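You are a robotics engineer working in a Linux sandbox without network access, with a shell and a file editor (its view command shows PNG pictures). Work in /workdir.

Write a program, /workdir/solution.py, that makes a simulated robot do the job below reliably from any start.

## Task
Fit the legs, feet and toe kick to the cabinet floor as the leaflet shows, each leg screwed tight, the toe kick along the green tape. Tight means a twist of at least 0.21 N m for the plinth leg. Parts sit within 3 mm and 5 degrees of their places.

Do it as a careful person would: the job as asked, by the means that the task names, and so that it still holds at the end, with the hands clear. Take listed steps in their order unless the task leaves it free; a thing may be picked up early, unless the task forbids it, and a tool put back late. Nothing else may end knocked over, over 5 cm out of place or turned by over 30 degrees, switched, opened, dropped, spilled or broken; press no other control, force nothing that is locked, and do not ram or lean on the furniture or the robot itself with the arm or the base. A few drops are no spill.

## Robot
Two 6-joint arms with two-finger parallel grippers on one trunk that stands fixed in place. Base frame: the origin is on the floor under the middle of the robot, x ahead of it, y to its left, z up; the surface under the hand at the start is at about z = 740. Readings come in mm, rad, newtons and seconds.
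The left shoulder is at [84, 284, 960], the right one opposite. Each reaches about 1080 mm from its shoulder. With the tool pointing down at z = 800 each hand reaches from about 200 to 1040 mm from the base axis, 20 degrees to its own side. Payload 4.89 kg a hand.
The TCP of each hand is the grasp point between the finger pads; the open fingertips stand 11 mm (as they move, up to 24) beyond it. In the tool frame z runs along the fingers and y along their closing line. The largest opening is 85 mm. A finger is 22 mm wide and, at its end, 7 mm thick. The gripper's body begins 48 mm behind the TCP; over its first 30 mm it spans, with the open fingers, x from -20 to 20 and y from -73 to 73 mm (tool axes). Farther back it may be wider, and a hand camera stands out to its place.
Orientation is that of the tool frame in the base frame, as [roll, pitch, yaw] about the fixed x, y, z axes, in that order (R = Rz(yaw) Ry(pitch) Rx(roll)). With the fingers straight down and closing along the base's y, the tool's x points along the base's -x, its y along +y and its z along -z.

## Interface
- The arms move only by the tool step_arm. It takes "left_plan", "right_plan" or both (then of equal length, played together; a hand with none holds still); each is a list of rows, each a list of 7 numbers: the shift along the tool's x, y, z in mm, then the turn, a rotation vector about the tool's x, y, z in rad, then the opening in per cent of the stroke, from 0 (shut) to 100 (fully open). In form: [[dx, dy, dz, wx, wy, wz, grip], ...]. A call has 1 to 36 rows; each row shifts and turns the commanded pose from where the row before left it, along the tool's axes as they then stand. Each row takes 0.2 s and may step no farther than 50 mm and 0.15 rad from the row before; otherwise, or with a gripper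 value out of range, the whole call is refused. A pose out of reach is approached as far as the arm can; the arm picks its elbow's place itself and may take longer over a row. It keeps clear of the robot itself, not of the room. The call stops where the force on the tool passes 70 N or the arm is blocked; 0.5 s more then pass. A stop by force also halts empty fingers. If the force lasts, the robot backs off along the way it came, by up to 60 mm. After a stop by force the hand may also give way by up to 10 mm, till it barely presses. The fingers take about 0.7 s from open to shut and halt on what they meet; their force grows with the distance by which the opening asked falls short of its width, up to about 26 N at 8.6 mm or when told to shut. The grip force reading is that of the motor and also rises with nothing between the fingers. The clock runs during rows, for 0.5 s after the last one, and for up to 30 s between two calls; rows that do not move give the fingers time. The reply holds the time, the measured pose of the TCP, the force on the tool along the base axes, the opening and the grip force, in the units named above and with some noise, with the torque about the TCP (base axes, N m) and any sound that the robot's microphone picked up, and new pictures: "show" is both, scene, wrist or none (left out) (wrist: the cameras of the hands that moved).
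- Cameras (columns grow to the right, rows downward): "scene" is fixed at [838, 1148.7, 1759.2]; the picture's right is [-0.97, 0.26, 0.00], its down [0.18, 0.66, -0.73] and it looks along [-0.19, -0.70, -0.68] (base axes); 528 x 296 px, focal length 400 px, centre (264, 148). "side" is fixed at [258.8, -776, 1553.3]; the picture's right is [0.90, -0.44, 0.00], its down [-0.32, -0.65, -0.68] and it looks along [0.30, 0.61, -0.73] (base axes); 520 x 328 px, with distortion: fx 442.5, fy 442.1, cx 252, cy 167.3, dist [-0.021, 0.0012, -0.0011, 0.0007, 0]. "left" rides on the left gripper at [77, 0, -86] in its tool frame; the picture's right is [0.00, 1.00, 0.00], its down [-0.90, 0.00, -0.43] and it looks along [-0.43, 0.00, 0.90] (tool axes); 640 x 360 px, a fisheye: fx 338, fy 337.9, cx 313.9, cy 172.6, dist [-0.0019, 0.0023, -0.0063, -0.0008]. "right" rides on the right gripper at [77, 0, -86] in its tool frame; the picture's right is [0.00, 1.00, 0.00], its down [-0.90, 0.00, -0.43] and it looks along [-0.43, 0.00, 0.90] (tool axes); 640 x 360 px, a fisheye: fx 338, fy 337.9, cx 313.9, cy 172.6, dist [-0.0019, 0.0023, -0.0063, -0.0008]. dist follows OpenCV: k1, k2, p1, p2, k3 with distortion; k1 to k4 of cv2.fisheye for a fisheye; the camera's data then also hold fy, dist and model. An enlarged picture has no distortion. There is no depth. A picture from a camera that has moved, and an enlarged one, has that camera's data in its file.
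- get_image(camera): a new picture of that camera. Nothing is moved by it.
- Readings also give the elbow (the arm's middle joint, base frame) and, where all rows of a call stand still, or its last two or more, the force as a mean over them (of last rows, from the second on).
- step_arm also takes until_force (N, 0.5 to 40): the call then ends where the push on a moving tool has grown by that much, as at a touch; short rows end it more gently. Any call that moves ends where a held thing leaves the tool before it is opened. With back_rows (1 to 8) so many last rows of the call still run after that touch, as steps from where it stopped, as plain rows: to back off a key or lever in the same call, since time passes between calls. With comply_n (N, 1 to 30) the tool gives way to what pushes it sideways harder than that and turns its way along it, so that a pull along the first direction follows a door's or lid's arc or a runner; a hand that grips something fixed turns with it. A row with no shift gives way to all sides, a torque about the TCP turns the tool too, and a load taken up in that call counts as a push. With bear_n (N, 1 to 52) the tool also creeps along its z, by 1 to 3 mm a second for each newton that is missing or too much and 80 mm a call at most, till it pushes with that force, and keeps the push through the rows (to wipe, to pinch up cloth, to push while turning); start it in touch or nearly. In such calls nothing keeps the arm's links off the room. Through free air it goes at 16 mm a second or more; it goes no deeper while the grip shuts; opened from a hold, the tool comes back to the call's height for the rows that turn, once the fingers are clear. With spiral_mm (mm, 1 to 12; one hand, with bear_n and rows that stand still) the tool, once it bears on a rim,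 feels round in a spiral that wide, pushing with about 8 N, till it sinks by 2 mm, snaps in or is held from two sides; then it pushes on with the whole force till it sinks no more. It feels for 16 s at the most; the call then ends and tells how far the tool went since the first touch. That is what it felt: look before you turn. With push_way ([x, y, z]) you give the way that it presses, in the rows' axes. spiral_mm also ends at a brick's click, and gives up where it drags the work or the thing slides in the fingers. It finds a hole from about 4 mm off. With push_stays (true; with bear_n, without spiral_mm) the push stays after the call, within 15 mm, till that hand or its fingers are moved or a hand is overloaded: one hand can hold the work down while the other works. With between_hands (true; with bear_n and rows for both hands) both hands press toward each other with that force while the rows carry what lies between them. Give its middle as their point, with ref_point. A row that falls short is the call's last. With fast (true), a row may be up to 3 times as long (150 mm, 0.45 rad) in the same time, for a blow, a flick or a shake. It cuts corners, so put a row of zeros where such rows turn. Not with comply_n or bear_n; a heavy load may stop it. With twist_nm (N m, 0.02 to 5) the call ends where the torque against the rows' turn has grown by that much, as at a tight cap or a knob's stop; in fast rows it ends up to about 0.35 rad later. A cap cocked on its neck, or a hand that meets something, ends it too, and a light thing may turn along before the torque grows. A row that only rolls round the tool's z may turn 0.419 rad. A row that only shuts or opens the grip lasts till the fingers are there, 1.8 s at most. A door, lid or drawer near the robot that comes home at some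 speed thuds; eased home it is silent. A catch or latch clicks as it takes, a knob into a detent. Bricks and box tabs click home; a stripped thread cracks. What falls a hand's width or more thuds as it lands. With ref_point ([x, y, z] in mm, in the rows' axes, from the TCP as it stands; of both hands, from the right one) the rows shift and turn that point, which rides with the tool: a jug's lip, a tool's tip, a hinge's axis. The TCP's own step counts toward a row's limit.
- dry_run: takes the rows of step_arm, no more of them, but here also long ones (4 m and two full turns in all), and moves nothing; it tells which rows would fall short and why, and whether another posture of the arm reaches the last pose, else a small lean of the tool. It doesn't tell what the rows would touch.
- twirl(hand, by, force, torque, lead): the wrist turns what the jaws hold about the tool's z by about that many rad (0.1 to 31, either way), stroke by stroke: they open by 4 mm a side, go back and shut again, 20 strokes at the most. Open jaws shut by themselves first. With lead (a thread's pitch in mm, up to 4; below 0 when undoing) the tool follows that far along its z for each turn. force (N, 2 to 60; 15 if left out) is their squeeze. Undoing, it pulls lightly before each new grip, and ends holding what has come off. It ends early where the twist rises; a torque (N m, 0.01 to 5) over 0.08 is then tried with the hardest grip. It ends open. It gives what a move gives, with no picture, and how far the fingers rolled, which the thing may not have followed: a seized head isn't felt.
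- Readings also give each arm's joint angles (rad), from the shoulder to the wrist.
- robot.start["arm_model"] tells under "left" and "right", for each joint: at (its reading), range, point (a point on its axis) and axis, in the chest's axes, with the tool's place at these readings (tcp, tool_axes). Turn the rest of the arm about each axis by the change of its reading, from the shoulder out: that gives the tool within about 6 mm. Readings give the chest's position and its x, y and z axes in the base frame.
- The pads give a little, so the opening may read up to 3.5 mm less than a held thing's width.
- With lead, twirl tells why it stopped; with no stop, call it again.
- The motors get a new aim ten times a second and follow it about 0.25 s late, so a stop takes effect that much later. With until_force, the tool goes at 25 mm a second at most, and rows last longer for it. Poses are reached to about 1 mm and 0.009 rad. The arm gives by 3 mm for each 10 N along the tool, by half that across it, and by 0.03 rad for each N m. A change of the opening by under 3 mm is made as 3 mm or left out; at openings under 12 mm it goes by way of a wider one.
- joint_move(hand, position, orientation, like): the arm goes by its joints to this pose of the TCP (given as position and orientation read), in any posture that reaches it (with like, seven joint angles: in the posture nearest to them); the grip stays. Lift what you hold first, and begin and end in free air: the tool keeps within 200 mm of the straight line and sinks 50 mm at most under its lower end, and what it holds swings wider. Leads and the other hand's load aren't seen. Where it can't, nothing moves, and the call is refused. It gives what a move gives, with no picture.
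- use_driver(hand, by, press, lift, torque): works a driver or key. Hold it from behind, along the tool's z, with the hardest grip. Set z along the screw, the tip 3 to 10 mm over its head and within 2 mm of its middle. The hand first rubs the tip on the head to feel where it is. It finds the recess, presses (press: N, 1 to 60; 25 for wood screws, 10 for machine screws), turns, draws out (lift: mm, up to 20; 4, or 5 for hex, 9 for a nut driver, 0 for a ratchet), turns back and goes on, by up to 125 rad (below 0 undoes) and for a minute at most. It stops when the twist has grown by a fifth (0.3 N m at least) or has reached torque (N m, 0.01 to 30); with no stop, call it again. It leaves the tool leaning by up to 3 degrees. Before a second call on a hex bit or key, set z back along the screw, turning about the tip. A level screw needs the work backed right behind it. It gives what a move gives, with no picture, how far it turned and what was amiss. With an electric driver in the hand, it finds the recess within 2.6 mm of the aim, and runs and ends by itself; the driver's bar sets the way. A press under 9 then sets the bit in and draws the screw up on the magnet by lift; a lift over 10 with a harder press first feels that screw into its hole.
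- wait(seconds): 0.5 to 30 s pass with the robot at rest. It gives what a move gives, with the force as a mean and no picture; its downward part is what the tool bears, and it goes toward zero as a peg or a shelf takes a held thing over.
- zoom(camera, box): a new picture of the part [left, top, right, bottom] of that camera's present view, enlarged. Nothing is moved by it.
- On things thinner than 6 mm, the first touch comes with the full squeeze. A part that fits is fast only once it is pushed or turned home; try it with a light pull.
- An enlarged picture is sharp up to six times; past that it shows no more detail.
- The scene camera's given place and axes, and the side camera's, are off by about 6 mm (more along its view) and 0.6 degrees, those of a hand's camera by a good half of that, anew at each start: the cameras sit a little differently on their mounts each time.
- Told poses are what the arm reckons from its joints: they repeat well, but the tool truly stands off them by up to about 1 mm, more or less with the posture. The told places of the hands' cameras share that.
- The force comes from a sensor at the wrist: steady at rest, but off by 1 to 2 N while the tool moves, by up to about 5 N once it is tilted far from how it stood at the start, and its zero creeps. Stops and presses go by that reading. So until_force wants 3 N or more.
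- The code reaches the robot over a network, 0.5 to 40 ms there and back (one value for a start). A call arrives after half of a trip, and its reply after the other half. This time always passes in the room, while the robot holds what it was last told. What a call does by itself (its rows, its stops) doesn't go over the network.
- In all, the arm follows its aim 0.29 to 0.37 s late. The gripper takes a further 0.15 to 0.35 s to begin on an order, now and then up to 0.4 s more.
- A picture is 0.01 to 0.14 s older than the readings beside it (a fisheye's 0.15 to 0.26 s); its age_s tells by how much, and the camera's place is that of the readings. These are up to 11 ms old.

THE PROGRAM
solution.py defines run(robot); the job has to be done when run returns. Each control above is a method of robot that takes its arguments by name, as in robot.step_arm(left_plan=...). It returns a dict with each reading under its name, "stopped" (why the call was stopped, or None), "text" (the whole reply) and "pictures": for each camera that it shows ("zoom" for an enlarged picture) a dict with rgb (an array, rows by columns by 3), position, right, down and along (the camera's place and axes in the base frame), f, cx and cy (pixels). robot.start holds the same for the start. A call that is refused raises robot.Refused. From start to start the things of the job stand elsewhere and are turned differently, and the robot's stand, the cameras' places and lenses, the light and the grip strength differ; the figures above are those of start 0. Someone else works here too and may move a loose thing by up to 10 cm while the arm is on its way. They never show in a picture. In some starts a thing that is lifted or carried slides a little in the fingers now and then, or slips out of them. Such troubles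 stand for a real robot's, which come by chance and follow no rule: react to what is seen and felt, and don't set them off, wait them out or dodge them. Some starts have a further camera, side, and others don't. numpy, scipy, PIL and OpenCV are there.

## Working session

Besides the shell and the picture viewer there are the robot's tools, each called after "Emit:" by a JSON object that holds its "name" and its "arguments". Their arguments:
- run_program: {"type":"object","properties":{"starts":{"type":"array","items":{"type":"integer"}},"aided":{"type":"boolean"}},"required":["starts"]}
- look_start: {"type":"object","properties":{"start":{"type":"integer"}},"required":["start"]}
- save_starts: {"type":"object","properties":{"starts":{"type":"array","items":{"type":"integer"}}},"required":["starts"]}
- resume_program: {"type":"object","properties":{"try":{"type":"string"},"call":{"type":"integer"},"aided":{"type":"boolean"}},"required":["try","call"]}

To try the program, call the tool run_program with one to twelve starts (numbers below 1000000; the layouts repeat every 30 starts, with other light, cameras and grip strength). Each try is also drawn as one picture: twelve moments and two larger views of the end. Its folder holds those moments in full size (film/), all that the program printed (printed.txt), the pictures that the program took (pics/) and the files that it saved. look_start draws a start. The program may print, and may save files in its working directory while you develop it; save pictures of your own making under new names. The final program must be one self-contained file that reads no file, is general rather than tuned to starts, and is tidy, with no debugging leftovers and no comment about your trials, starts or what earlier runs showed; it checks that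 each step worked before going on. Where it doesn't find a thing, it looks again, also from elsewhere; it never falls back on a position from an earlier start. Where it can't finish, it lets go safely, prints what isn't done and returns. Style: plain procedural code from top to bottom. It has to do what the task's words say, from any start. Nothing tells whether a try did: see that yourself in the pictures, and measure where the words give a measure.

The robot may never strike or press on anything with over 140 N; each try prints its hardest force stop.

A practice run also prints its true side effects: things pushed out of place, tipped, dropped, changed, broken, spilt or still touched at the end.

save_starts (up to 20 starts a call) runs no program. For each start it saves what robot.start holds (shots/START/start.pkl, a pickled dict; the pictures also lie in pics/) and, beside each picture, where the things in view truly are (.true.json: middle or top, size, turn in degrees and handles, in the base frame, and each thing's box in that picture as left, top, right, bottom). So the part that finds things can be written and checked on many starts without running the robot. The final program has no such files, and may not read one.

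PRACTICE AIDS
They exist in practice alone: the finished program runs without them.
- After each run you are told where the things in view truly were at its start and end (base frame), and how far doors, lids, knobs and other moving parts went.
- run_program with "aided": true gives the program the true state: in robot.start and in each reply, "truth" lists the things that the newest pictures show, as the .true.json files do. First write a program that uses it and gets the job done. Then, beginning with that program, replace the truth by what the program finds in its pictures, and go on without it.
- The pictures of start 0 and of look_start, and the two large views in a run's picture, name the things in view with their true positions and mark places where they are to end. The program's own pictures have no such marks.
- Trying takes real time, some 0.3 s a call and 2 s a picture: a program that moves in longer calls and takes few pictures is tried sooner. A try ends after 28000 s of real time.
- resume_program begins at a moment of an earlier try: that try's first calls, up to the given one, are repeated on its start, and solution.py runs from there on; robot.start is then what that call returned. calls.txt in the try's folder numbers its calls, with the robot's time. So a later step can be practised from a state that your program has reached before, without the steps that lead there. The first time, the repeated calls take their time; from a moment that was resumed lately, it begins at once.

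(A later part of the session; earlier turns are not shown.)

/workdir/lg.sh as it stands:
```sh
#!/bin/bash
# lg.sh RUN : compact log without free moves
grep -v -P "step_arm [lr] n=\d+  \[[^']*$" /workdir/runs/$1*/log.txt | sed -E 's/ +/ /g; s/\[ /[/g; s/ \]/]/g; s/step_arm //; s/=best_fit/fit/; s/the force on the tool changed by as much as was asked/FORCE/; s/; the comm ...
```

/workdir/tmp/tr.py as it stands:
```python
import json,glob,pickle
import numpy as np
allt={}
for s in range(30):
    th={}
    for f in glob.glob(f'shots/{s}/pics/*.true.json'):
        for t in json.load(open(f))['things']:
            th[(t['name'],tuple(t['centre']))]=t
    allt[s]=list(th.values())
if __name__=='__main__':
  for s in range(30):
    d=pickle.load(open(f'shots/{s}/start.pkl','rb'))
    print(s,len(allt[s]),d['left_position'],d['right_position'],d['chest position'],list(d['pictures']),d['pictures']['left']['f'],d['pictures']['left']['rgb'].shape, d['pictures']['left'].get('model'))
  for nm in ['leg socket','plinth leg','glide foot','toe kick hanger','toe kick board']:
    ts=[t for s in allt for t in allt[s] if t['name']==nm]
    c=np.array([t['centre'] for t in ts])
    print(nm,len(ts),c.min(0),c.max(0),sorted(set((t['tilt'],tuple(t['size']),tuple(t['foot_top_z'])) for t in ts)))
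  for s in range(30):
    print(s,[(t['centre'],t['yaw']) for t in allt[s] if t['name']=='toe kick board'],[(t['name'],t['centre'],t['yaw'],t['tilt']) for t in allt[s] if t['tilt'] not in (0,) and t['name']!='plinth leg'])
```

```bash
cd /workdir; cat dev/i_plan.py dev/j_hand.py
```

```text
# ---------------------------------------------------------------- choosing a grip

HOVER = 45.0
MOST_LEAN = 78.0   # degrees
TIPPED = turn(y=70 * DEG)   # from here a part that is let go falls upright


@functools.lru_cache(None)
def grips(kind):
    """The ways to hold a part, as tool poses in its own frame, with its width and the length on which the pads bear."""
    tools, sizes = [], []
    for width, frame, yaws, wall, heights, depths in HOLDS[kind]:
        tip, axis = finger_tip(width), [(0, 0, z) for z in np.arange(*wall, 0.5)]
        turns = frame @ np.array([turn(z=yaw * DEG) for yaw in yaws])
        for height, depth, lean in itertools.product(heights, depths, range(-180, 180, 15)):
            tool = shift(z=height) @ turn(y=lean * DEG) @ DOWN @ shift(z=depth - tip)
            x, _, z = carry(inverse(tool), axis).T
            length = 0.5 * np.sum((abs(x) < 10) & (z < tip - 1) & (z > tip - 36))
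            if length >= 4:
                tools.append(turns @ tool)
                sizes += [(width, length)] * len(turns)
    return np.vstack(tools), *np.transpose(sizes)


def above(tool, height):
    """The tool's pose, raised in the plane of its pads."""
    up = (0, 0, 1) - tool[2, 1] * tool[:3, 1]
    return shift(*up * height / norm(up)) @ tool


def awkwardness(tools):
    """A cost that grows as the tool leans and as its closing line leaves the level."""
    lean, slant = tilt(tools @ DOWN), np.arcsin(abs(tools[..., 2, 1]).clip(0, 1)) / DEG
    return np.where((lean < MOST_LEAN) & (slant < 37), (lean / 45) ** 2 + (slant / 14) ** 2, np.inf)


def finger_room(hand, width, tool, rise, others):
    """A cost for the lack of room at this pose and on the way down to it, and the best opening."""
    best = np.inf, 0
    if not solve_arm(hand, above(tool, rise + 20)) or (shut := clearance(hand, tool, width, others)) < 0.7:
        return best
    for cost, extra in ((0, 18), (0.4, 10), (1.3, 5)):
        if cost + 4 / shut < best[0]:
            rooms = [clearance(hand, above(tool, height), width + extra, others) for height in (0, rise / 3, rise)]
            if min(rooms) > 0.7:
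                best = min(best, (cost + 4 / min(shut, *rooms) + 4 / min(rooms[1:]), width + extra))
    return best


def twins(kind, grip):
    """Turns of a part about its own axis that make no difference."""
    if kind in ('leg', 'foot'):
        return np.array([turn(z=yaw * DEG - bearing(grip[:, 1])) for yaw in range(0, 360, 30)])
    return np.array([UPRIGHT, turn(z=math.pi)] if kind == 'socket' else [UPRIGHT])


def plan_move(part, ends, rise):
    """The easiest way to take a part to one of these poses, which it enters from rise above; None if there is none."""
    kind, others, known = part['kind'], all_but(part), {}
    tools, widths, lengths = grips(kind)
    costs = awkwardness(part['pose'] @ tools) + 10 / lengths.clip(0, 20)
    lean = np.min([abs(tilt(tools @ DOWN) - tilt(end)) for end in ends], 0)
    least = np.where(lean < MOST_LEAN, (lean / 45) ** 2, np.inf)
    best = dict(cost=30)
    for number in np.argsort(costs + least):
        grip, width = tools[number], widths[number]
        if costs[number] + least[number] + 2 >= best['cost']:
            break
        fingers = hand_balls(round(width + 3))
        if gap(carry(part['pose'] @ grip, fingers[:, :3]), fingers[:, 3], [part]) < 1.2:
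            continue
        for hand in HANDS:
            cramped, opening = finger_room(hand, width, part['pose'] @ grip, HOVER, others)
            so_far = costs[number] + cramped + 0.7 * (hand != hand_for(part['pose'][:3, 3]))
            if so_far + least[number] + 0.5 >= best['cost']:
                continue
            goals = (np.array(ends)[:, None] @ twins(kind, grip)).reshape(-1, 4, 4)
            for goal, cost in zip(goals, so_far + awkwardness(goals @ grip)):
                if cost + 0.5 < best['cost']:
                    key = hand, (goal @ grip + 1e-4).round(2).tobytes()
                    if key not in known:
                        known[key] = finger_room(hand, width, goal @ grip, max(rise, HOVER), others)
                    if cost + known[key][0] < best['cost']:
                        best = dict(cost=cost + known[key][0], hand=hand, grip=grip, width=width, opening=opening,
                                    end=goal, release=known[key][1], rise=rise)
    return best if 'hand' in best else None


def free_spots(part):
    """Roomy spots near the part and within easy reach, on the stretch of table that the things found have marked out."""
    size, spots = SHAPES[part['kind']]['half'].max(), []
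    grid = [np.array([x, y, TABLE + 10]) for x in range(400, 860, 25) for y in range(-600, 601, 25)
            if cv2.pointPolygonTest(now['table'], (x, y), True) > 20]
    for spot in sorted(grid, key=lambda spot: 0.04 * norm(spot - part['pose'][:3, 3]) + 0.05 * abs(spot[0] - 550)
                       - gap(spot[None], size, all_but(part), 60)):
        if len(spots) < 3 and all(norm(spot - other) > 100 for other in spots):
            spots.append(spot)
    return spots


def plan_aside(part):
    """A way to set the part down on a free spot: upright, or else as much nearer to upright as the hand can turn it."""
    kind = part['kind']
    for attitude in (UPRIGHT, turn(y=90 * DEG) if kind == 'leg' else TIPPED, part['pose']):
        poses = [turn(z=yaw * DEG) @ resting(kind, attitude) for yaw in range(0, 360, 30)]
        if attitude is UPRIGHT:
            poses = poses[:1] if kind in ('leg', 'foot') else poses
        elif attitude is not TIPPED:
            poses = sorted(poses, key=lambda pose: 3 * pose[0, 2] - pose[0, 0])[:3]   # its top toward the robot
        if plan := plan_move(part, [shift(*spot[:2], TABLE) @ pose for spot in free_spots(part) for pose in poses], 10):
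            return dict(plan, tipped=attitude is TIPPED)
    return None


# ---------------------------------------------------------------- handling a part

def feel(robot, hand, pose, force):
    """Moves toward the pose, gently at both ends, till the push has grown by that force; gives how far it stays short."""
    fine = way(hand, tool_pose(hand), pose, 1.2)
    follow(robot, hand, fine[:-4][:10] + fine[12:-4:3] + fine[-4:], until_force=force)
    return norm(tool_pose(hand)[:3, 3] - pose[:3, 3])


def feel_around(robot, hand, force):
    """Bears down and circles till what the hand holds has found its way in."""
    note(robot.step_arm(**{hand + '_plan': [[0] * 7] * 6}, bear_n=force, spiral_mm=4,
                        push_way=(-tool_pose(hand)[2, :3]).tolist()))


def is_held(hand, plan):
    return abs(now[hand + '_gripper_width'] - plan['width']) < 3


def let_go(robot, hand, opening, rise=HOVER):
    set_fingers(robot, hand, opening)
    arms[hand]['load'] = None
    go(robot, hand, above(tool_pose(hand), rise), 12)


def pick_up(robot, part, plan):
    hand, kind, tool = plan['hand'], part['kind'], part['pose'] @ plan['grip']
    park(robot, other_hand(hand))
    set_fingers(robot, hand, plan['opening'])
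    travel(robot, hand, above(tool, HOVER), rest=4)
    if not still_there([snap(robot, hand, corners(kind, part['pose']), 10)], part):
        raise Trouble(f'the {kind} has been moved')
    if not follow(robot, hand, way(hand, tool_pose(hand), tool, 5), until_force=6)['stopped']:
        go(robot, hand, tool, exact=True)
        set_fingers(robot, hand, 0)
    if not is_held(hand, plan):
        let_go(robot, hand, plan['opening'])
        raise Trouble(f'the fingers have missed the {kind}')
    part['grip'] = inverse(part['pose']) @ tool_pose(hand)
    arms[hand]['load'] = part
    go(robot, hand, shift(z=HOVER) @ tool, 10)


def see_load(robot, part, plan):
    """Finds how the part sits in the fingers. Gives its goal, as the same pictures show what it goes onto."""
    hand, kind, end, tool = plan['hand'], part['kind'], plan['end'], tool_pose(plan['hand'])
    pose = tool @ inverse(part['grip'])
    if not is_held(hand, plan):
        raise Trouble(f'the {kind} has slipped')
    if kind == 'board':
        helper = other_hand(hand)
        clip = carry(pose, [(-20, 125 * np.sign(arms[helper]['base'][1] * pose[1, 1]), 30)])
        views = [look(robot, helper, clip, 300, 110, lean=50, heading=bearing(pose[:, 0]) + aside * DEG) for aside in (-50, 50)]
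        park(robot, helper)
    else:
        views = [snap(robot, hand, np.vstack([corners(kind, pose), corners(kind, end)]), 12)]
    closing = turn(z=bearing(part['grip'][:, 1]) - 90 * DEG)
    reaches, starts = (4, 2.5, 1.5, 0.8, 0.5), [pose @ turn(z=yaw * DEG) for yaw in (0, -7, 7)]
    pose, share = best_fit(views, kind, starts, (4, 1, 4, 0.001, 0.001, 4), reaches, axes=pose @ closing)
    starts = [tool @ shift(x, 0, z) @ turn(y=roll * DEG) @ inverse(tool) @ pose
              for x, z, roll in itertools.product((0, -7, 7), (0, -7, 7), (0, -12, 12))]
    slid, better = best_fit(views, kind, starts, (4, 1, 4, 0.001, 8, 4), reaches, axes=pose @ closing)
    if norm(corners(kind, slid) - corners(kind, pose)).max() > 1 and better > share + 0.02:
        pose, share = slid, better
    if share < 0.4:
        raise Trouble(f'the {kind} cannot be made out in the fingers')
    part['grip'] = inverse(pose) @ tool
    if base := plan.get('base'):
        others = [thing for thing in all_but(base) if thing is not part] + [dict(kind=kind, pose=pose)]
        seen, share = best_fit(views, base['kind'], [base['pose']], (1, 1, 0.5, 0.001, 0.001, 0.001), others=others)
        if share > 0.5:
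            end = shift(*seen[:3, 3] - base['seat'][:3, 3]) @ end
    return end @ part['grip']


def tip_over(robot, part, plan):
    """Lets a part that stands tipped on the table fall upright between the fingers."""
    set_fingers(robot, plan['hand'], plan['release'])
    note(robot.wait(seconds=1))
    lowest = min(corners(part['kind'], part['pose']), key=lambda corner: corner[2])
    part['pose'] = shift(*lowest) @ turn(*-part['pose'][:3, 1] * tilt(TIPPED) * DEG) @ shift(*-lowest) @ part['pose']


def put_down(robot, part, plan):
    hand, rise = plan['hand'], plan['rise']
    travel(robot, hand, shift(z=rise + 20) @ plan['end'] @ part['grip'], rest=4)
    for attempt in range(3):
        goal = see_load(robot, part, plan)
        go(robot, hand, shift(z=rise) @ goal, 10, exact=True)
        if feel(robot, hand, shift(z=-1) @ goal, 5) > 3 and 'base' in plan and is_held(hand, plan):
            feel_around(robot, hand, 6)
        if tool_pose(hand)[2, 3] < goal[2, 3] + 2.5:
            part['pose'] = plan['end']
            if plan.get('tipped'):
                tip_over(robot, part, plan)
            let_go(robot, hand, plan['release'], max(rise, HOVER))
            return
        go(robot, hand, shift(z=goal[2, 3] + rise + 20 - tool_pose(hand)[2, 3]) @ tool_pose(hand), 8, rest=4)
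    raise Trouble(f'the {part["kind"]} does not go down')


def move_part(robot, part, plan):
    pick_up(robot, part, plan)
    put_down(robot, part, plan)


def empty_hands(robot):
    """Puts back what a hand still holds; what has slipped out is expected on the table below."""
    for hand in HANDS:
        if part := arms[hand]['load']:
            if set_fingers(robot, hand, 0) > 4:
                travel(robot, hand, shift(z=HOVER) @ part['pose'] @ part['grip'])
                feel(robot, hand, part['pose'] @ part['grip'], 5)
            else:
                part['pose'] = shift(*tool_pose(hand)[:2, 3], TABLE) @ resting(part['kind'], UPRIGHT)
            let_go(robot, hand, now[hand + '_gripper_width'] + 10)


def stand_back(robot):
    try:
        empty_hands(robot)
        for hand in HANDS:
            park(robot, hand)
    except (Trouble, robot.Refused) as trouble:
        print(f'The hands could not be parked: {trouble}.')


def screw_tight(robot, leg, seat):
    """Takes the leg from above and turns it till the twist is well over what counts as tight."""
    hand = hand_for(seat[:3, 3])
    tool = shift(*carry(seat, (0, 0, 86))) @ turn(z=bearing(seat[:3, 3] - arms[hand]['base'])) @ DOWN
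    park(robot, other_hand(hand))
    set_fingers(robot, hand, 52)
    travel(robot, hand, above(tool, HOVER))
    tight = False
    if feel(robot, hand, tool, 6) < 2:
        for call in range(5):
            reply = note(robot.twirl(hand=hand, by=31, force=15, torque=0.28, lead=1.25))
            if tight := 'rose to the torque' in reply['text']:
                break
    let_go(robot, hand, 52)
    if not tight:
        raise Trouble('the leg has not become tight')
    leg['pose'] = seat
    return True
```

```bash
cd /workdir; cat dev/k_job.py dev/spy.py dev/dbg.py
```

```text
# ---------------------------------------------------------------- the job

def seats(kind):
    floor, height = every('floor')[0]['pose'], FLOOR_TOP + PLACES[kind][0]
    spots = dict(hanger=STUDS[:2], board=[(116.1, 0)]).get(kind, STUDS)
    return [floor @ shift(x, y, height) @ turn(z=90 * DEG * (kind == 'socket')) for x, y in spots]


def free_seats(kind):
    taken = [part.get('place') for part in every(kind)]
    return {number: seat for number, seat in enumerate(seats(kind)) if number not in taken}


def sits_in(part, seat, proud=0.0):
    """Whether the part is in this seat, or stands over it by no more than proud."""
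    kind, off = part['kind'], inverse(seat) @ part['pose']
    x, y, z = middle(kind, off) - SHAPES[kind]['middle']
    yaw = 0 if kind in ('leg', 'foot') else wrap(bearing(off[:, 0]) / DEG, 180 if kind == 'socket' else 360)
    return norm([x, y, z - np.clip(z, 0, proud)]) < 2.3 and math.hypot(tilt(off), yaw) < 3.5


def set_aside(robot, part):
    plan = plan_aside(part)
    if plan is None:
        raise Trouble(f'there is no room to take hold of the {part["kind"]}')
    move_part(robot, part, plan)


def clear_seats(robot, kind):
    """Sets aside the parts that would be hit or shut in by those of this kind."""
    fitted = [dict(kind=kind, pose=seat) for seat in free_seats(kind).values()]
    for part in loose_parts():
        if part['kind'] != kind and gap(corners(part['kind'], part['pose']), 0, fitted) < 20:
            locate(robot, part)
            set_aside(robot, part)


def fit_part(robot, part):
    """Looks at the part and takes the next step with it, till it is seen to be in place."""
    kind, free, tight = part['kind'], free_seats(part['kind']), False
    thread = THREAD * (kind == 'leg')
    for step in range(6):
        locate(robot, part)
        number = min(free, key=lambda number: norm(free[number][:3, 3] - part['pose'][:3, 3]))
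        if sits_in(part, free[number]) and (tight or not thread):
            part.update(place=number, seat=free[number])
            return
        if thread and not tight and sits_in(part, free[number], thread):
            tight = screw_tight(robot, part, free[number])
        elif plan := plan_move(part, [shift(z=thread) @ seat for seat in free.values()], PLACES[kind][1] + 4):
            base = min(every(PLACES[kind][2]), key=lambda thing: norm(thing['pose'][:2, 3] - plan['end'][:2, 3]))
            move_part(robot, part, dict(plan, base=base))
        else:
            set_aside(robot, part)
    raise Trouble(f'the {kind} does not come to sit in its place')


def fit_kind(robot, kind):
    failures = 0
    while free_seats(kind):
        try:
            clear_seats(robot, kind)
            parts = [part for part in loose_parts() if part['kind'] == kind]
            if not parts:
                search_table(robot)
                raise Trouble(f'a {kind} is missing')
            things[:] = all_but(parts[0]) + parts[:1]
            fit_part(robot, parts[0])
        except Trouble as trouble:
            failures += 1
            if failures > 10:
                raise
            print(f'Trying again: {trouble}.')
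            empty_hands(robot)


def check_all(robot):
    """Looks at every fitted part once more; one that has left its place counts as loose again."""
    for x, y in STUDS:
        spot = carry(every('floor')[0]['pose'], [(x, y, 60)])
        views = [look(robot, hand_for(spot[0]), spot, 280, 90, lean=50, heading=heading * DEG) for heading in (-45, 45)]
        for part in things:
            if 'place' in part and gap(spot, 0, [part], 50) < 45 and not still_there(views, part):
                if not (inspect(robot, part) and sits_in(part, part['seat'])):
                    del part['place']


def run(robot):
    note(robot.start)
    for hand in HANDS:
        learn_arm(hand)
    try:
        take_stock(robot)
        for attempt in range(2):
            if any(free_seats(kind) for kind in PLACES):
                for kind in PLACES:
                    fit_kind(robot, kind)
                check_all(robot)
    except (Trouble, robot.Refused) as trouble:
        print(f'Giving up: {trouble}.')
    stand_back(robot)
    undone = {kind: KIT[kind][0] - sum('place' in part for part in every(kind)) for kind in PLACES}
    if any(undone.values()):
        print('Not fitted:', ', '.join(f'{count} x {kind}' for kind, count in undone.items() if count))
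    else:
        print('All parts are fitted, and the legs are tight.')


# ---- development only
import pickle, time, traceback, os, warnings
warnings.filterwarnings('ignore', 'Gimbal')
np.set_printoptions(precision=1, suppress=True, linewidth=200)
LOG = open('log.txt', 'w')
NAMES = {'leg socket': 'socket', 'plinth leg': 'leg', 'glide foot': 'foot', 'toe kick hanger': 'hanger', 'toe kick board': 'board'}
COUNT = dict(call=0, view=0, depth=0)
def log(*a): print(' ' * COUNT['depth'], *a, file=LOG, flush=True)
def p6(P): return np.r_[P[:3, 3], Rotation.from_matrix(P[:3, :3]).as_euler('xyz', degrees=True)]
def rel(A, B): return np.r_[(inverse(A) @ B)[:3, 3], turn_between(A, B) / DEG]
class Spy:
    def __init__(self, robot): self._r = robot
    def __getattr__(self, name):
        f = getattr(self._r, name)
        if name in ('start', 'Refused'): return f
        def call(**k):
            t0 = time.time(); r = f(**k); COUNT['call'] += 1; COUNT[name] = round(COUNT.get(name, 0) + time.time() - t0, 1)
            if 'truth' in r and name == 'zoom': now['truth'] = r['truth']
            if name == 'zoom': return r
            h = k.get('hand') or ('left' if 'left_plan' in k else 'right')
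            extra = [l for l in r['text'].split('\n') if not l.startswith(('left_', 'right_', 'chest', 't:', 'left j', 'right j'))]
            opts = {a: b for a, b in k.items() if not a.endswith('_plan') and a != 'hand'}
            log(f"#{COUNT['call']} t={r['t']:.0f} ({time.time() - t0:.0f}) {name} {h[0]} n={len(k.get(h + '_plan', []))}", opts or '', np.array(r[h + '_position']), 'F', np.array(r[h + '_force']), 'w', r[h + '_gripper_width'], extra or '')
            return r
        return call
def truth_miss(kind, pose):
    c = [np.r_[np.array(t['centre']) - middle(kind, pose), t['tilt']] for t in now.get('truth') or [] if NAMES.get(t['name']) == kind]
    return min(c, key=lambda v: norm(v[:3])) if c else ''
def spy(name, before=None, after=None):
    f = globals()[name]
    def g(*a, **k):
        if before: log(name, *before(*a, **k))
        COUNT['depth'] += 1; t0 = time.process_time()
        try: r = f(*a, **k)
        except Trouble as e: log('TROUBLE', name, e); raise
        finally: COUNT['depth'] -= 1
        if after: log('=' + name, *after(r, *a, **k), f'{time.process_time() - t0:.0f}s')
        return r
    globals()[name] = g
_develop = develop
os.makedirs('v', exist_ok=True)
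def develop(picture, hand, tool, opening):
    v = _develop(picture, hand, tool, opening); v['n'] = COUNT['view']; COUNT['view'] += 1
    p = dict(picture, hand=hand, tool=tool, w=opening, correction=arms[hand]['correction']); p['rgb'] = cv2.imencode('.jpg', p['rgb'], [cv2.IMWRITE_JPEG_QUALITY, 97])[1]
    pickle.dump(p, open(f"v/{v['n']}.pkl", 'wb'))
    return v
FITS = open('fits.pkl', 'wb')
def after_fit(r, views, kind, starts, *a, **k):
    pickle.dump(dict(views=[v['n'] for v in views], kind=kind, starts=starts, pose=r[0], share=r[1], a=a, k=k), FITS); FITS.flush()
    return kind, [v['n'] for v in views], f'{r[1]:.2f}', p6(r[0]), 'moved', middle(kind, r[0]) - middle(kind, starts[0]), f'{norm(turn_between(starts[0], r[0])) / DEG:.1f}', 'true', truth_miss(kind, r[0])
spy('best_fit', None, after_fit)
def checkpoint():
    pickle.dump((things, arms, now.get('table')), open(f"v/state{COUNT['call']}.pkl", 'wb'))
    return f"state{COUNT['call']}"
spy('fit_part', lambda robot, part: (part['kind'], p6(part['pose']), checkpoint()))
for _n in ('inspect', 'pick_up', 'put_down', 'screw_tight'):
    spy(_n, lambda robot, part, *a, **k: (part['kind'],), (lambda r, *a, **k: (r,)) if _n == 'inspect' else None)
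spy('see_load', lambda *a: ())
spy('check_all', lambda *a: (checkpoint(),))
spy('empty_hands', lambda *a: (checkpoint(),))
spy('search_table', lambda robot, *a: a)
spy('still_there', None, lambda r, views, part: (r, part['kind'], [v['n'] for v in views][:3], np.round(colour(best_views(views, part['kind'], part['pose']), part['kind'], part['pose']), 2).tolist(), round(fit(best_views(views, part['kind'], part['pose']), part['kind'], part['pose'], (1,) * 6, (2, 1.2), others=all_but(part))[1], 2)))
spy('plan_move', None, lambda r, part, *a, **k: (None,) if r is None else (r['hand'], f"{r['cost']:.1f}", r['opening'], r['release'], 'lean', round(tilt(part['pose'] @ r['grip'] @ DOWN)), round(tilt(r['end'] @ r['grip'] @ DOWN)), 'end', p6(r['end'])))
spy('calibrate', None, lambda r, hand, *a: (hand, p6(r[0]), f'{r[1]:.2f}'))
spy('take_stock', None, lambda r, *a: ({k: missing(k) for k in KIT if missing(k)},))
_run = run
def run(robot):
    global take_stock
    t0 = time.time()
    if RESUME:
        def take_stock(robot):
            t, a, now['table'] = pickle.loads(RESUME); things[:] = t; arms.update(a)
        robot.start.setdefault('arm_model', ARM_MODEL)
        robot.start['pictures'] = {h: robot.get_image(camera=h)['pictures'][h] for h in HANDS}
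    try: _run(Spy(robot))
    except Exception: traceback.print_exc(); log(traceback.format_exc())
    checkpoint()
    print('real', round(time.time() - t0), 'cpu', round(time.process_time()), 'robot', now['t'], COUNT)
RESUME = None
import pickle,glob,sys,time
np.set_printoptions(precision=2,suppress=True,linewidth=170)
def p6(P): return np.r_[P[:3,3],Rotation.from_matrix(P[:3,:3]).as_euler('xyz',degrees=True)]
def overlay(view,items,crop=True,size=500):
    im=(view['image']**2*190).clip(0,255).astype(np.uint8)
    allp=[outline(view,k,P)[1] for k,P in items]; px=np.vstack(allp)
    lo,hi=(px.min(0)-15,px.max(0)+15) if crop and len(px) else (np.zeros(2),np.array([640.,640]))
    c=(lo+hi)/2; s=size/max(hi-lo)
    M=np.array([[s,0,size/2-s*c[0]],[0,s,size/2-s*c[1]]])
    im=cv2.warpAffine(im,M,(size,size),flags=cv2.INTER_CUBIC)
    for q in px@M[:,:2].T+M[:,2]: cv2.circle(im,tuple((q*8).round().astype(int)),6,(255,0,0),-1,cv2.LINE_AA,3)
    return im
def sheet(ims,cols,name='tmp/m.png'):
    while len(ims)%cols: ims=ims+[ims[0]*0]
    cv2.imwrite(name,np.vstack([np.hstack(ims[i:i+cols]) for i in range(0,len(ims),cols)])[:,:,::-1])
def campose(p):
    C=np.eye(4); C[:3]=np.array([p['right'],p['down'],p['along'],p['position']]).T; return C
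note(pickle.load(open('/workdir/shots/0/start.pkl','rb')))
for h in HANDS: learn_arm(h)
def load(f):
    p=pickle.load(open(f,'rb')) if isinstance(f,str) else f
    T=campose(p)@inverse(CAMERA); T[:3,3]=p['tool'][:3,3]
    return develop(p,p['hand'],T,p.get('w',85))
SURVEYS=sorted(glob.glob('/workdir/runs/01[123]_start*/survey.pkl'),key=lambda f:int(f.split('start')[1].split('/')[0])%30)
CAL=pickle.load(open('/workdir/tmp/cal.pkl','rb'))
sys.path.insert(0,'/workdir/tmp')
from tr import allt
NAMES={'leg socket':'socket','plinth leg':'leg','glide foot':'foot','toe kick hanger':'hanger','toe kick board':'board','cabinet leg leaflet':'leaflet'}
def scene(k):
    RAW,A,T=pickle.load(open(SURVEYS[k],'rb'))
    for h in HANDS: arms[h].update(A[h]); arms[h].update(CAL[k][h])
    V=[develop(p,p['hand'],shift(*arms[p['hand']]['correction'])@p['tool'],p['w']) for i,p in enumerate(RAW) if i not in (21,27)]
    things[:]=[dict(kind='floor',pose=CAL[k]['floor'])]
    F=CAL[k]['floor']
    T=[(NAMES[t['name']],np.array(t['centre'],float),t) for t in allt[k]]
    T+=[('leg_rack',carry(F,(145,324,6)),{}),('foot_rack',carry(F,(113.5,-307,12)),{}),('stand',carry(F,(50.5,-439,10)),{})]
    return V,T
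def miss_of(T,kind,pose): return min([norm(middle(kind,pose)[:2]-c[:2]) for k,c,_ in T if k==kind],default=-1)
import warnings; warnings.filterwarnings('ignore')
def rundir(n): return glob.glob(f'/workdir/runs/{n}*')[0]
def state(run,n=None):
    fs=sorted(glob.glob(rundir(run)+'/v/state*.pkl'),key=lambda f:int(f.split('state')[-1][:-4]))
    f=fs[0] if n is None else rundir(run)+f'/v/state{n}.pkl'
    t,a,now['table']=pickle.load(open(f,'rb')); things[:]=t; arms.update(a)
def vw(run,n):
    p=pickle.load(open(rundir(run)+f'/v/{n}.pkl','rb')); p['rgb']=cv2.imdecode(p['rgb'],1)
    return develop(p,p['hand'],shift(*arms[p['hand']]['correction']-p['correction'])@p['tool'],p['w'])
def fits(run):
    f=open(rundir(run)+'/fits.pkl','rb'); out=[]
    while True:
        try: out.append(pickle.load(f))
        except EOFError: return out
def rel(A, B): return np.r_[(inverse(A) @ B)[:3, 3], turn_between(A, B) / DEG]
```

```bash
cd /workdir; ./lg.sh 019_start124 220 | grep -n "fit_part\|TROUBLE" | head -60; echo; ./lg.sh 019_start124 260 | tail -50
```

```text
67: fit_part socket [568. 517.7 740. 0. 0. 29.3] state68
86: fit_part socket [382.3 386.5 740. 0. 0. 31.1] state92
105: fit_part socket [544.1 297.9 740. -0. 0. 24.6] state116
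124: fit_part socket [900.3 349.2 740. -0. 0. 75.8] state140
143: fit_part leg [442.9 228.8 740. -0. 0. -0.] state163
152: TROUBLE pick_up the fingers have missed the leg
153: TROUBLE fit_part the fingers have missed the leg
155: fit_part leg [743.6 -69.6 756. -12.5 90. 72.] state175
163: TROUBLE pick_up the leg has been moved
164: TROUBLE fit_part the leg has been moved
166: fit_part leg [673.4 532.9 756. 180. 89.7 110.4] state183
193: fit_part leg [361.8 229. 755.9 -176.6 89.7 87.4] state221
220: fit_part leg [442.8 228.8 740. 0. 0. -0.] state257
229: TROUBLE pick_up the fingers have missed the leg
230: TROUBLE fit_part the fingers have missed the leg
232: fit_part leg [743.3 -69.5 756.7 -180. 89.7 -95.5] state269
238: TROUBLE fit_part a leg was not where it had been
240: fit_part leg [442.7 228.6 740.2 0. 0. -0.] state281
249: TROUBLE pick_up the fingers have missed the leg
250: TROUBLE fit_part the fingers have missed the leg
252: fit_part leg [795.8 -42.2 756. 133.6 90. -144.8] state295
279: fit_part leg [442.7 228.5 740.1 0. 0. -0.] state332
288: TROUBLE pick_up the fingers have missed the leg
289: TROUBLE fit_part the fingers have missed the leg
291: fit_part leg [442.7 228.5 740. 0. 0. -0.] state345
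300: TROUBLE pick_up the fingers have missed the leg
301: TROUBLE fit_part the fingers have missed the leg
303: fit_part leg [442.6 228.1 739.9 0. 0. -0.] state358
312: TROUBLE pick_up the fingers have missed the leg
313: TROUBLE fit_part the fingers have missed the leg
315: fit_part leg [442.5 228. 740.1 0. 0. -0.] state371
324: TROUBLE pick_up the fingers have missed the leg
325: TROUBLE fit_part the fingers have missed the leg
327: fit_part leg [442.6 227.7 739.7 0. 0. -0.] state385
336: TROUBLE pick_up the fingers have missed the leg
337: TROUBLE fit_part the fingers have missed the leg
339: fit_part leg [442.2 227.7 740.2 0. 0. -0.] state398
348: TROUBLE pick_up the fingers have missed the leg
349: TROUBLE fit_part the fingers have missed the leg

 TROUBLE fit_part the fingers have missed the leg
 empty_hands state358
 fit_part leg [442.6 228.1 739.9 0. 0. -0.] state358
 inspect leg
 fit leg [103, 104] 0.98 [442.4 228.1 740.1 0. 0. -0.] moved [-0.1 -0.1 0.2] 0.0 true [-0.5 -0. -0.1 0.]
 fit leg [103, 104] 0.97 [442.5 228.1 740.1 0. -0. -0.] moved [0. 0. 0.] 0.0 true [-0.5 -0. -0.1 0.]
 =inspect True
 =plan_move left 2.3 50.0 50.0 lean 0 0 end [528.1 144.7 768. 0. 0. -160.]
 pick_up leg
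 =still_there True leg [105] [0.32, 1.01] 0.98
 #367 t=1179 (2) l n=10 {'until_force': 6} [442.3 228. 783.4] F [-0.5 0.2 -0.3] w 50.0 
 TROUBLE pick_up the fingers have missed the leg
 TROUBLE fit_part the fingers have missed the leg
 empty_hands state371
 fit_part leg [442.5 228. 740.1 0. 0. -0.] state371
 inspect leg
 fit leg [106, 107] 0.98 [442.5 227.7 739.7 0. 0.1 -0.] moved [0.1 -0.4 -0.4] 0.1 true [-0.6 0.3 0.3 0.]
 fit leg [106, 107] 0.97 [442.5 227.7 739.7 0.1 0. -0.] moved [0. -0. -0.] 0.0 true [-0.6 0.3 0.3 0.]
 =inspect True
 =plan_move left 2.3 50.0 50.0 lean 0 0 end [528.1 144.7 768. -0. -0. 20.]
 pick_up leg
 =still_there True leg [108] [0.32, 1.02] 0.98
 #380 t=1208 (2) l n=10 {'until_force': 6} [442.3 227.7 783.3] F [0.5 0.1 -0.1] w 50.4 
 TROUBLE pick_up the fingers have missed the leg
 TROUBLE fit_part the fingers have missed the leg
 empty_hands state385
 fit_part leg [442.6 227.7 739.7 0. 0. -0.] state385
 inspect leg
 fit leg [109, 110] 0.98 [442.2 227.8 740.2 0. 0. -0.] moved [-0.3 0.1 0.5] 0.1 true [-0.2 0.3 -0.2 0.]
 fit leg [109, 110] 0.97 [442.2 227.8 740.2 0.1 -0. -0.] moved [0. 0. -0.] 0.0 true [-0.2 0.3 -0.2 0.]
 =inspect True
 =plan_move left 2.3 50.0 50.0 lean 0 0 end [528.1 144.7 768. -0. -0. 20.]
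 pick_up leg
 =still_there True leg [111] [0.32, 1.01] 0.99
 #394 t=1238 (3) l n=10 {'until_force': 6} [443. 227.6 782.4] F [0.3 0.6 -0.2] w 50.0 
 TROUBLE pick_up the fingers have missed the leg
 TROUBLE fit_part the fingers have missed the leg
 empty_hands state398
 fit_part leg [442.2 227.7 740.2 0. 0. -0.] state398
 inspect leg
 fit leg [112, 113] 0.98 [442.1 227.7 740. 0. 0. -0.] moved [-0.1 -0. -0.2] 0.1 true [-0.1 0.3 -0. 0.]
 fit leg [112, 113] 0.98 [442.1 227.7 740. 0. 0. -0.] moved [0. 0. 0.] 0.0 true [-0.1 0.3 -0. 0.]
 =inspect True
 =plan_move left 2.3 50.0 50.0 lean 0 0 end [528.1 144.7 768. -0. -0. 20.]
 pick_up leg
 =still_there True leg [114] [0.32, 1.01] 0.98
 #407 t=1266 (2) l n=9 {'until_force': 6} [442.7 228. 784.2] F [0.3 0.6 -0.1] w 50.4 
 TROUBLE pick_up the fingers have missed the leg
 TROUBLE fit_part the fingers have missed the leg
 empty_hands state411
```

```bash
cd /workdir; ./lg.sh 019_start121 260 | tail -40
```

```text
 #397 t=1264 (2) l n=9 {'until_force': 6} [548.3 222.4 783.3] F [-0.8 1. 0.3] w 50.3 
 TROUBLE pick_up the fingers have missed the leg
 TROUBLE fit_part the fingers have missed the leg
 empty_hands state401
 fit_part leg [548.3 221.9 739.8 0. 0. -10.] state401
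 inspect leg
 fit leg [110, 111] 0.97 [547.9 221.6 740. -0.1 -0.1 -10.] moved [-0.5 -0.1 0.3] 0.1 true [0.2 1.3 -0. 0.]
 fit leg [110, 111] 0.95 [547.9 221.7 740.1 -0.1 -0.1 -10.] moved [-0. -0. 0.1] 0.0 true [0.2 1.3 -0.1 0.]
 =inspect True
 =plan_move left 2.3 50.0 50.0 lean 0 0 end [578.7 44.1 768. 0. 0. -70.]
 pick_up leg
 =still_there True leg [112] [0.34, 1.04] 0.95
 #410 t=1291 (2) l n=9 {'until_force': 6} [548.2 222. 782.7] F [-1.7 0.5 1.2] w 50.3 
 TROUBLE pick_up the fingers have missed the leg
 TROUBLE fit_part the fingers have missed the leg
 empty_hands state416
 fit_part leg [547.8 221.7 740.1 0. 0. -10.] state416
 inspect leg
 fit leg [113, 114] 0.97 [547.6 221.5 739.8 -0.1 -0.1 -10.] moved [-0.2 -0.1 -0.3] 0.1 true [-0.6 1.4 0.2 0.]
 fit leg [113, 114] 0.96 [547.6 221.5 739.7 -0.1 -0.1 -10.] moved [-0. 0. -0.] 0.0 true [-0.6 1.4 0.3 0.]
 =inspect True
 =plan_move left 2.3 50.0 50.0 lean 0 0 end [578.7 44.1 768. 0. 0. -70.]
 pick_up leg
 =still_there True leg [115] [0.33, 1.05] 0.95
 #425 t=1321 (2) l n=9 {'until_force': 6} [547.9 221.1 783.3] F [-1.7 0.2 0.9] w 50.3 
 TROUBLE pick_up the fingers have missed the leg
 TROUBLE fit_part the fingers have missed the leg
 empty_hands state431
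 fit_part leg [547.6 221.6 739.7 0. 0. -10.] state431
 inspect leg
 fit leg [116, 117] 0.97 [547.3 221.1 740.3 -0.1 -0.1 -10.] moved [-0.3 -0.4 0.5] 0.1 true [-0.2 0.8 -0.3 0.]
 fit leg [116, 117] 0.93 [547.2 221.1 740.3 -0.1 -0. -10.] moved [-0. 0. 0.1] 0.0 true [-0.2 0.8 -0.3 0.]
 =inspect True
 =plan_move left 2.3 50.0 50.0 lean 0 0 end [578.7 44.1 768. 0. 0. -70.]
 pick_up leg
 =still_there True leg [118] [0.33, 1.04] 0.96
 #440 t=1350 (2) l n=9 {'until_force': 6} [547.2 221.1 783.8] F [-1.7 -0.1 0.6] w 50.3 
 TROUBLE pick_up the fingers have missed the leg
 TROUBLE fit_part the fingers have missed the leg
 empty_hands state446
```

```bash
cd /workdir; grep -n -A9 "#407 " runs/019_start124/log.txt | cut -c1-220; grep -n -B3 -A8 "#440 " runs/019_start121/log.txt | cut -c1-220
```

```text
607:   #407 t=1266 (2) step_arm l n=9 {'until_force': 6} [442.7 228.  784.2] F [ 0.3  0.6 -0.1] w 50.4 
608-   #408 t=1267 (1) step_arm l n=2  [442.4 227.9 783.6] F [ 0.   0.4 -0.3] w 50.4 
609-   #409 t=1269 (3) step_arm l n=1  [442.  227.6 783.7] F [-0.1  0.8 -0.3] w 38.5 
610-   #410 t=1270 (1) step_arm l n=1  [442.  227.6 783.7] F [-0.1  0.6 -0.5] w 50.8 
611-   #411 t=1271 (1) step_arm l n=4  [441.7 227.7 828.1] F [ 0.  -0.1 -0.6] w 50.8 
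612-   TROUBLE pick_up the fingers have missed the leg
613-  TROUBLE fit_part the fingers have missed the leg
614- empty_hands state411
615- #412 t=1277 (5) step_arm l n=25  [ 337.6  671.5 1080.6] F [ 0.3  0.  -0.7] w 50.8 
645-   #437 t=1342 (2) step_arm l n=1  [506.3 200.1 918. ] F [-0.7  0.8  0. ] w 50.3 
646-   #438 t=1347 (4) step_arm l n=19  [546.5 221.4 828.6] F [-1.5  0.6  0.9] w 50.3 
647-   =still_there True leg [118] [0.33, 1.04] 0.96 0s
648:   #440 t=1350 (2) step_arm l n=9 {'until_force': 6} [547.2 221.1 783.8] F [-1.7 -0.1  0.6] w 50.3 
649-   #441 t=1351 (1) step_arm l n=2  [547.7 222.  783.8] F [-1.5  0.6  0.5] w 50.3 
650-   #442 t=1352 (1) step_arm l n=2  [546.5 221.2 782.8] F [-1.2  0.6  0.8] w 50.3 
651-   #443 t=1353 (1) step_arm l n=2  [547.7 222.2 783.9] F [-1.2 -0.1  0.9] w 50.3 
652-   #444 t=1354 (2) step_arm l n=1  [547.5 222.1 783.9] F [-1.8 -0.1  0.9] w 37.8 
653-   #445 t=1355 (1) step_arm l n=1  [547.5 222.1 783.9] F [-1.4 -0.3  1.2] w 49.9 
654-   #446 t=1357 (1) step_arm l n=4  [547.2 222.  829. ] F [-1.7  0.1 -0.2] w 49.9 
655-   TROUBLE pick_up the fingers have missed the leg
656-  TROUBLE fit_part the fingers have missed the leg
```

```bash
cd /workdir; ./lg.sh 019_start122 260 | grep -n "board" | head -90
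```

```text
17: fit board [12, 17, 16, 13] 0.83 [789.4 -470.3 744. -0. 0. 90.] moved [-0.2 10.7 0.] 2.2 true [0.6 18.3 -0. 0.]
18: fit board [12, 17, 16, 13] 0.88 [790.2 -470.3 744. 0. -0. -90.] moved [-59.3 18.1 -0.] 180.0 true [-0.2 0.2 0. 0.]
19: fit board [12, 17, 16, 13] 0.82 [789.4 -470.3 743.9 -0. 0. 90.] moved [-0.2 10.7 3.9] 2.2 true [0.6 18.3 0.1 0.]
20: fit board [12, 17, 16, 13] 0.88 [790.2 -470.3 744. 0. -0. -90.] moved [-59.3 18.1 0.1] 180.0 true [-0.2 0.2 0. 0.]
21: fit board [17, 16, 12, 13] 0.61 [844.1 -470.2 743.9 0. 0. 90.] moved [-1.6 10.7 3.9] 2.2 true [-54.1 18.3 0.1 0.]
22: fit board [17, 16, 12, 13] 0.89 [790.2 -470.3 744. -0. -0. -90.] moved [-113.9 18. 0.1] 180.0 true [-0.2 0.2 0. 0.]
23: fit board [17, 16, 12, 13] 0.61 [844.1 -470.2 744. 0. 0. 90.] moved [-1.6 10.7 0.] 2.2 true [-54.1 18.3 -0. 0.]
24: fit board [17, 16, 12, 13] 0.89 [790.2 -470.3 744. 0. -0. -90.] moved [-113.9 18. -0.] 180.0 true [-0.2 0.2 0. 0.]
25: fit board [12, 13, 17, 16] 0.67 [739.6 -470.3 744. 0. 0. 90.] moved [1.9 10.6 -0.] 2.2 true [50.4 18.3 0. 0.]
26: fit board [12, 13, 17, 16] 0.89 [790.2 -470.3 744. -0. -0. -90.] moved [-9.4 18.1 -0.] 180.0 true [-0.2 0.2 0. 0.]
27: inspect board
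28: fit board [28, 29] 0.89 [790.1 -470.8 743.8 0. -0.3 -90.] moved [-0.1 -0.3 -0.3] 0.3 true [-0.1 0.5 0.3 0.]
29: fit board [28, 29] 0.73 [790.1 -471.1 743.7 0. -0.4 -90.] moved [-0. -0.1 -0.1] 0.1 true [-0. 0.7 0.3 0.]
312: fit_part board [790. -470.7 743.7 0. 0. -90.] state384
313: inspect board
314: fit board [112, 113] 0.91 [790. -470.8 743.9 0. -0.4 -90.] moved [-0. 0.2 0.2] 0.4 true [-0. 0.5 0.2 0.]
315: fit board [112, 113] 0.75 [790.1 -471. 743.9 0. -0.5 -90.] moved [0.1 -0.1 -0.] 0.1 true [-0.1 0.6 0.2 0.]
318: pick_up board
319: =still_there True board [114] [1.09, 0.94] 0.95
321: put_down board
323: fit board [115, 116] 0.71 [857.7 -30.3 797.7 0.2 -0.3 -0.3] moved [0.7 -0.3 -0.] 0.1 true [-0.4 0.4 0.4 0.]
324: fit board [115, 116] 0.69 [857.7 -30.7 797.7 0. -0.3 -0.4] moved [0. -0.3 0.1] 0.2 true [-0.4 0.7 0.3 0.]
327: inspect board
328: fit board [117, 118] 0.87 [855.6 -30.4 757.6 -0. -0.1 0.2] moved [-0.2 -0.2 -0.4] 0.2 true [-0.4 0.4 0.4 0.]
329: fit board [117, 118] 0.80 [855.4 -30.3 757.7 0. 0. -179.8] moved [18. 0.2 0.1] 180.0 true [-18.4 0.2 0.3 0.]
332: pick_up board
333: =still_there True board [119] [0.98, 1.0] 0.68
335: put_down board
337: fit board [120, 121] 0.43 [856.7 -30.7 797.7 0.3 -0.2 0.1] moved [0.7 -0.6 -0.9] 0.2 true [16.5 1. 1.3 1.]
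338: fit board [120, 121] 0.43 [857. -31.2 797.4 0.2 -0.2 -0.] moved [0.3 -0.4 -0.3] 0.1 true [16.2 1.4 1.6 1.]
341: inspect board
342: fit board [122, 123] 0.72 [854.4 -30.4 757.8 -0. -0.1 -0.3] moved [-1.4 -0.1 -0.3] 0.3 true [17.7 0.3 0.3 0.]
343: fit board [122, 123] 0.90 [854.3 -30.3 757.7 0. 0. 179.7] moved [18.1 -0. -0.] 180.0 true [-0.3 0.3 0.3 0.]
346: pick_up board
347: =still_there True board [124] [0.99, 1.0] 0.88
349: put_down board
351: fit board [125, 126] 0.61 [857.8 -31.1 797.5 -0.1 0.1 -0.2] moved [1.1 -0.8 -0.6] 0.2 true [-0.8 1. 0.5 0.]
352: fit board [125, 126] 0.58 [858.1 -31.5 797.3 -0.2 0.1 -0.3] moved [0.3 -0.3 -0.2] 0.1 true [-1.1 1.3 0.7 0.]
355: inspect board
356: fit board [127, 128] 0.88 [855.1 -30.4 757.8 -0. -0.1 -0.3] moved [-0.7 -0.2 -0.2] 0.3 true [0. 0.4 0.2 0.]
357: fit board [127, 128] 0.86 [855. -30.4 757.8 -0. 0. 179.7] moved [18. -0.1 0.] 180.0 true [-18. 0.4 0.2 0.]
360: pick_up board
361: =still_there True board [129] [0.99, 1.0] 0.67
363: put_down board
365: fit board [130, 131] 0.54 [855.2 -31.2 797.8 -0. 0.2 -0.4] moved [0.9 -0.3 -0.4] 0.1 true [17.7 0.1 0.2 0.]
366: fit board [130, 131] 0.53 [855.2 -31.6 797.9 -0.2 0.2 -0.5] moved [-0. -0.3 0.1] 0.2 true [17.7 0.4 0. 0.]
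369: inspect board
370: fit board [132, 133] 0.72 [855.3 -30.1 757.7 -0. -0.1 -0.3] moved [-0.5 0.2 -0.3] 0.3 true [17.9 0. 0.3 0.]
371: fit board [132, 133] 0.90 [855.2 -30.1 757.7 0. 0. 179.7] moved [18.1 -0.1 -0.] 180.0 true [-0.2 0.1 0.3 0.]
374: pick_up board
375: =still_there True board [134] [0.99, 1.0] 0.92
377: put_down board
379: fit board [135, 136] 0.59 [855.4 -30.7 798.6 0.1 0.3 0.3] moved [0.7 -0.4 -0.1] 0.4 true [-0.6 0.9 0.3 0.]
380: fit board [135, 136] 0.59 [855.8 -30.7 798.2 0.3 0.3 0.4] moved [0.4 -0.1 -0.4] 0.2 true [-1. 1. 0.7 0.]
383: inspect board
384: fit board [137, 138] 0.87 [855.4 -30.3 758.2 -0.1 -0.2 -0.] moved [-0.5 -0. 0.2] 0.2 true [-0.1 0.2 -0.2 0.]
385: fit board [137, 138] 0.80 [855. -30. 758.3 0. 0. 180.] moved [17.9 0.3 0.2] 180.0 true [-18. -0.1 -0.3 0.]
388: pick_up board
389: =still_there True board [139] [0.98, 1.0] 0.66
391: put_down board
393: fit board [140, 141] 0.56 [857. -30.2 797.4 0.2 0. -0.2] moved [0.3 0.1 -1.] 0.1 true [18.1 0.3 0.6 0.]
394: fit board [140, 141] 0.53 [856.9 -30.6 797.5 0. 0. -0.3] moved [-0.1 -0.2 0.2] 0.2 true [18.1 0.5 0.5 0.]
397: TROUBLE fit_part the board does not come to sit in its place
399: fit_part board [855.7 -30.2 758. -0. 0. 0.] state521
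400: inspect board
401: fit board [142, 143] 0.73 [854.8 -30.8 758.4 -0. -0.1 0.1] moved [-1. -0.6 0.4] 0.1 true [18.3 0.8 -0.4 0.]
402: fit board [142, 143] 0.83 [854.7 -30.6 758.4 0.1 0. -179.9] moved [18.1 0.3 -0.] 180.0 true [0.3 0.5 -0.4 0.]
405: pick_up board
406: =still_there True board [144] [0.99, 1.0] 0.93
408: put_down board
410: fit board [145, 146] 0.70 [856.5 -30. 796.9 0.1 0.1 -0.] moved [1. -0.8 -0.7] 0.4 true [-0.5 1. 0.1 0.]
411: fit board [145, 146] 0.68 [856.5 -30.3 797. -0.1 0.1 -0.1] moved [0. -0.2 0.1] 0.2 true [-0.5 1.2 0. 0.]
414: inspect board
415: fit board [147, 148] 0.87 [855.3 -30.8 757.9 -0. -0.1 0.] moved [-0.5 -0.6 -0.1] 0.1 true [-0.1 -0.2 0.1 0.]
416: fit board [147, 148] 0.83 [855.1 -30.7 757.9 0. 0. -180.] moved [18. 0.2 0.1] 180.0 true [-18.1 -0.4 0.1 0.]
419: pick_up board
420: =still_there True board [149] [0.98, 1.0] 0.71
422: put_down board
424: fit board [150, 151] 0.54 [855.7 -31. 798.3 -0. 0.1 0.1] moved [1. -0.7 -0.3] 0.2 true [17.3 1.1 -0.3 0.]
425: fit board [150, 151] 0.54 [855.7 -31.5 798.4 -0.2 0.1 -0.1] moved [-0. -0.3 0.1] 0.2 true [17.3 1.4 -0.4 0.]
428: inspect board
429: fit board [152, 153] 0.69 [853.8 -30.4 759.1 0.6 -0.1 0.6] moved [-2. -0.9 1.1] 0.9 true [19.3 1.1 -1.1 0.]
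430: fit board [152, 153] 0.78 [853.7 -29.6 759.1 -0.6 0.1 -179.4] moved [18. 1.1 0.] 180.0 true [1.3 -0. -1.1 0.]
433: pick_up board
434: =still_there True board [154] [0.98, 1.0] 0.95
436: put_down board
438: fit board [155, 156] 0.62 [855.4 -30.2 797.1 0.4 -0.2 -0.4] moved [-0.1 -1. -1.8] 0.1 true [-1.2 0.5 -0.1 1.]
439: fit board [155, 156] 0.65 [855.4 -29.9 797. 0.5 -0.2 -0.3] moved [0. 0.2 -0.1] 0.2 true [-1.2 0.3 -0. 1.]
442: inspect board
443: fit board [157, 158] 0.88 [855.4 -29.8 757.8 -0. -0.2 0.1] moved [-0.5 0.4 -0.2] 0.2 true [-0.2 -0.2 0.2 0.]
```

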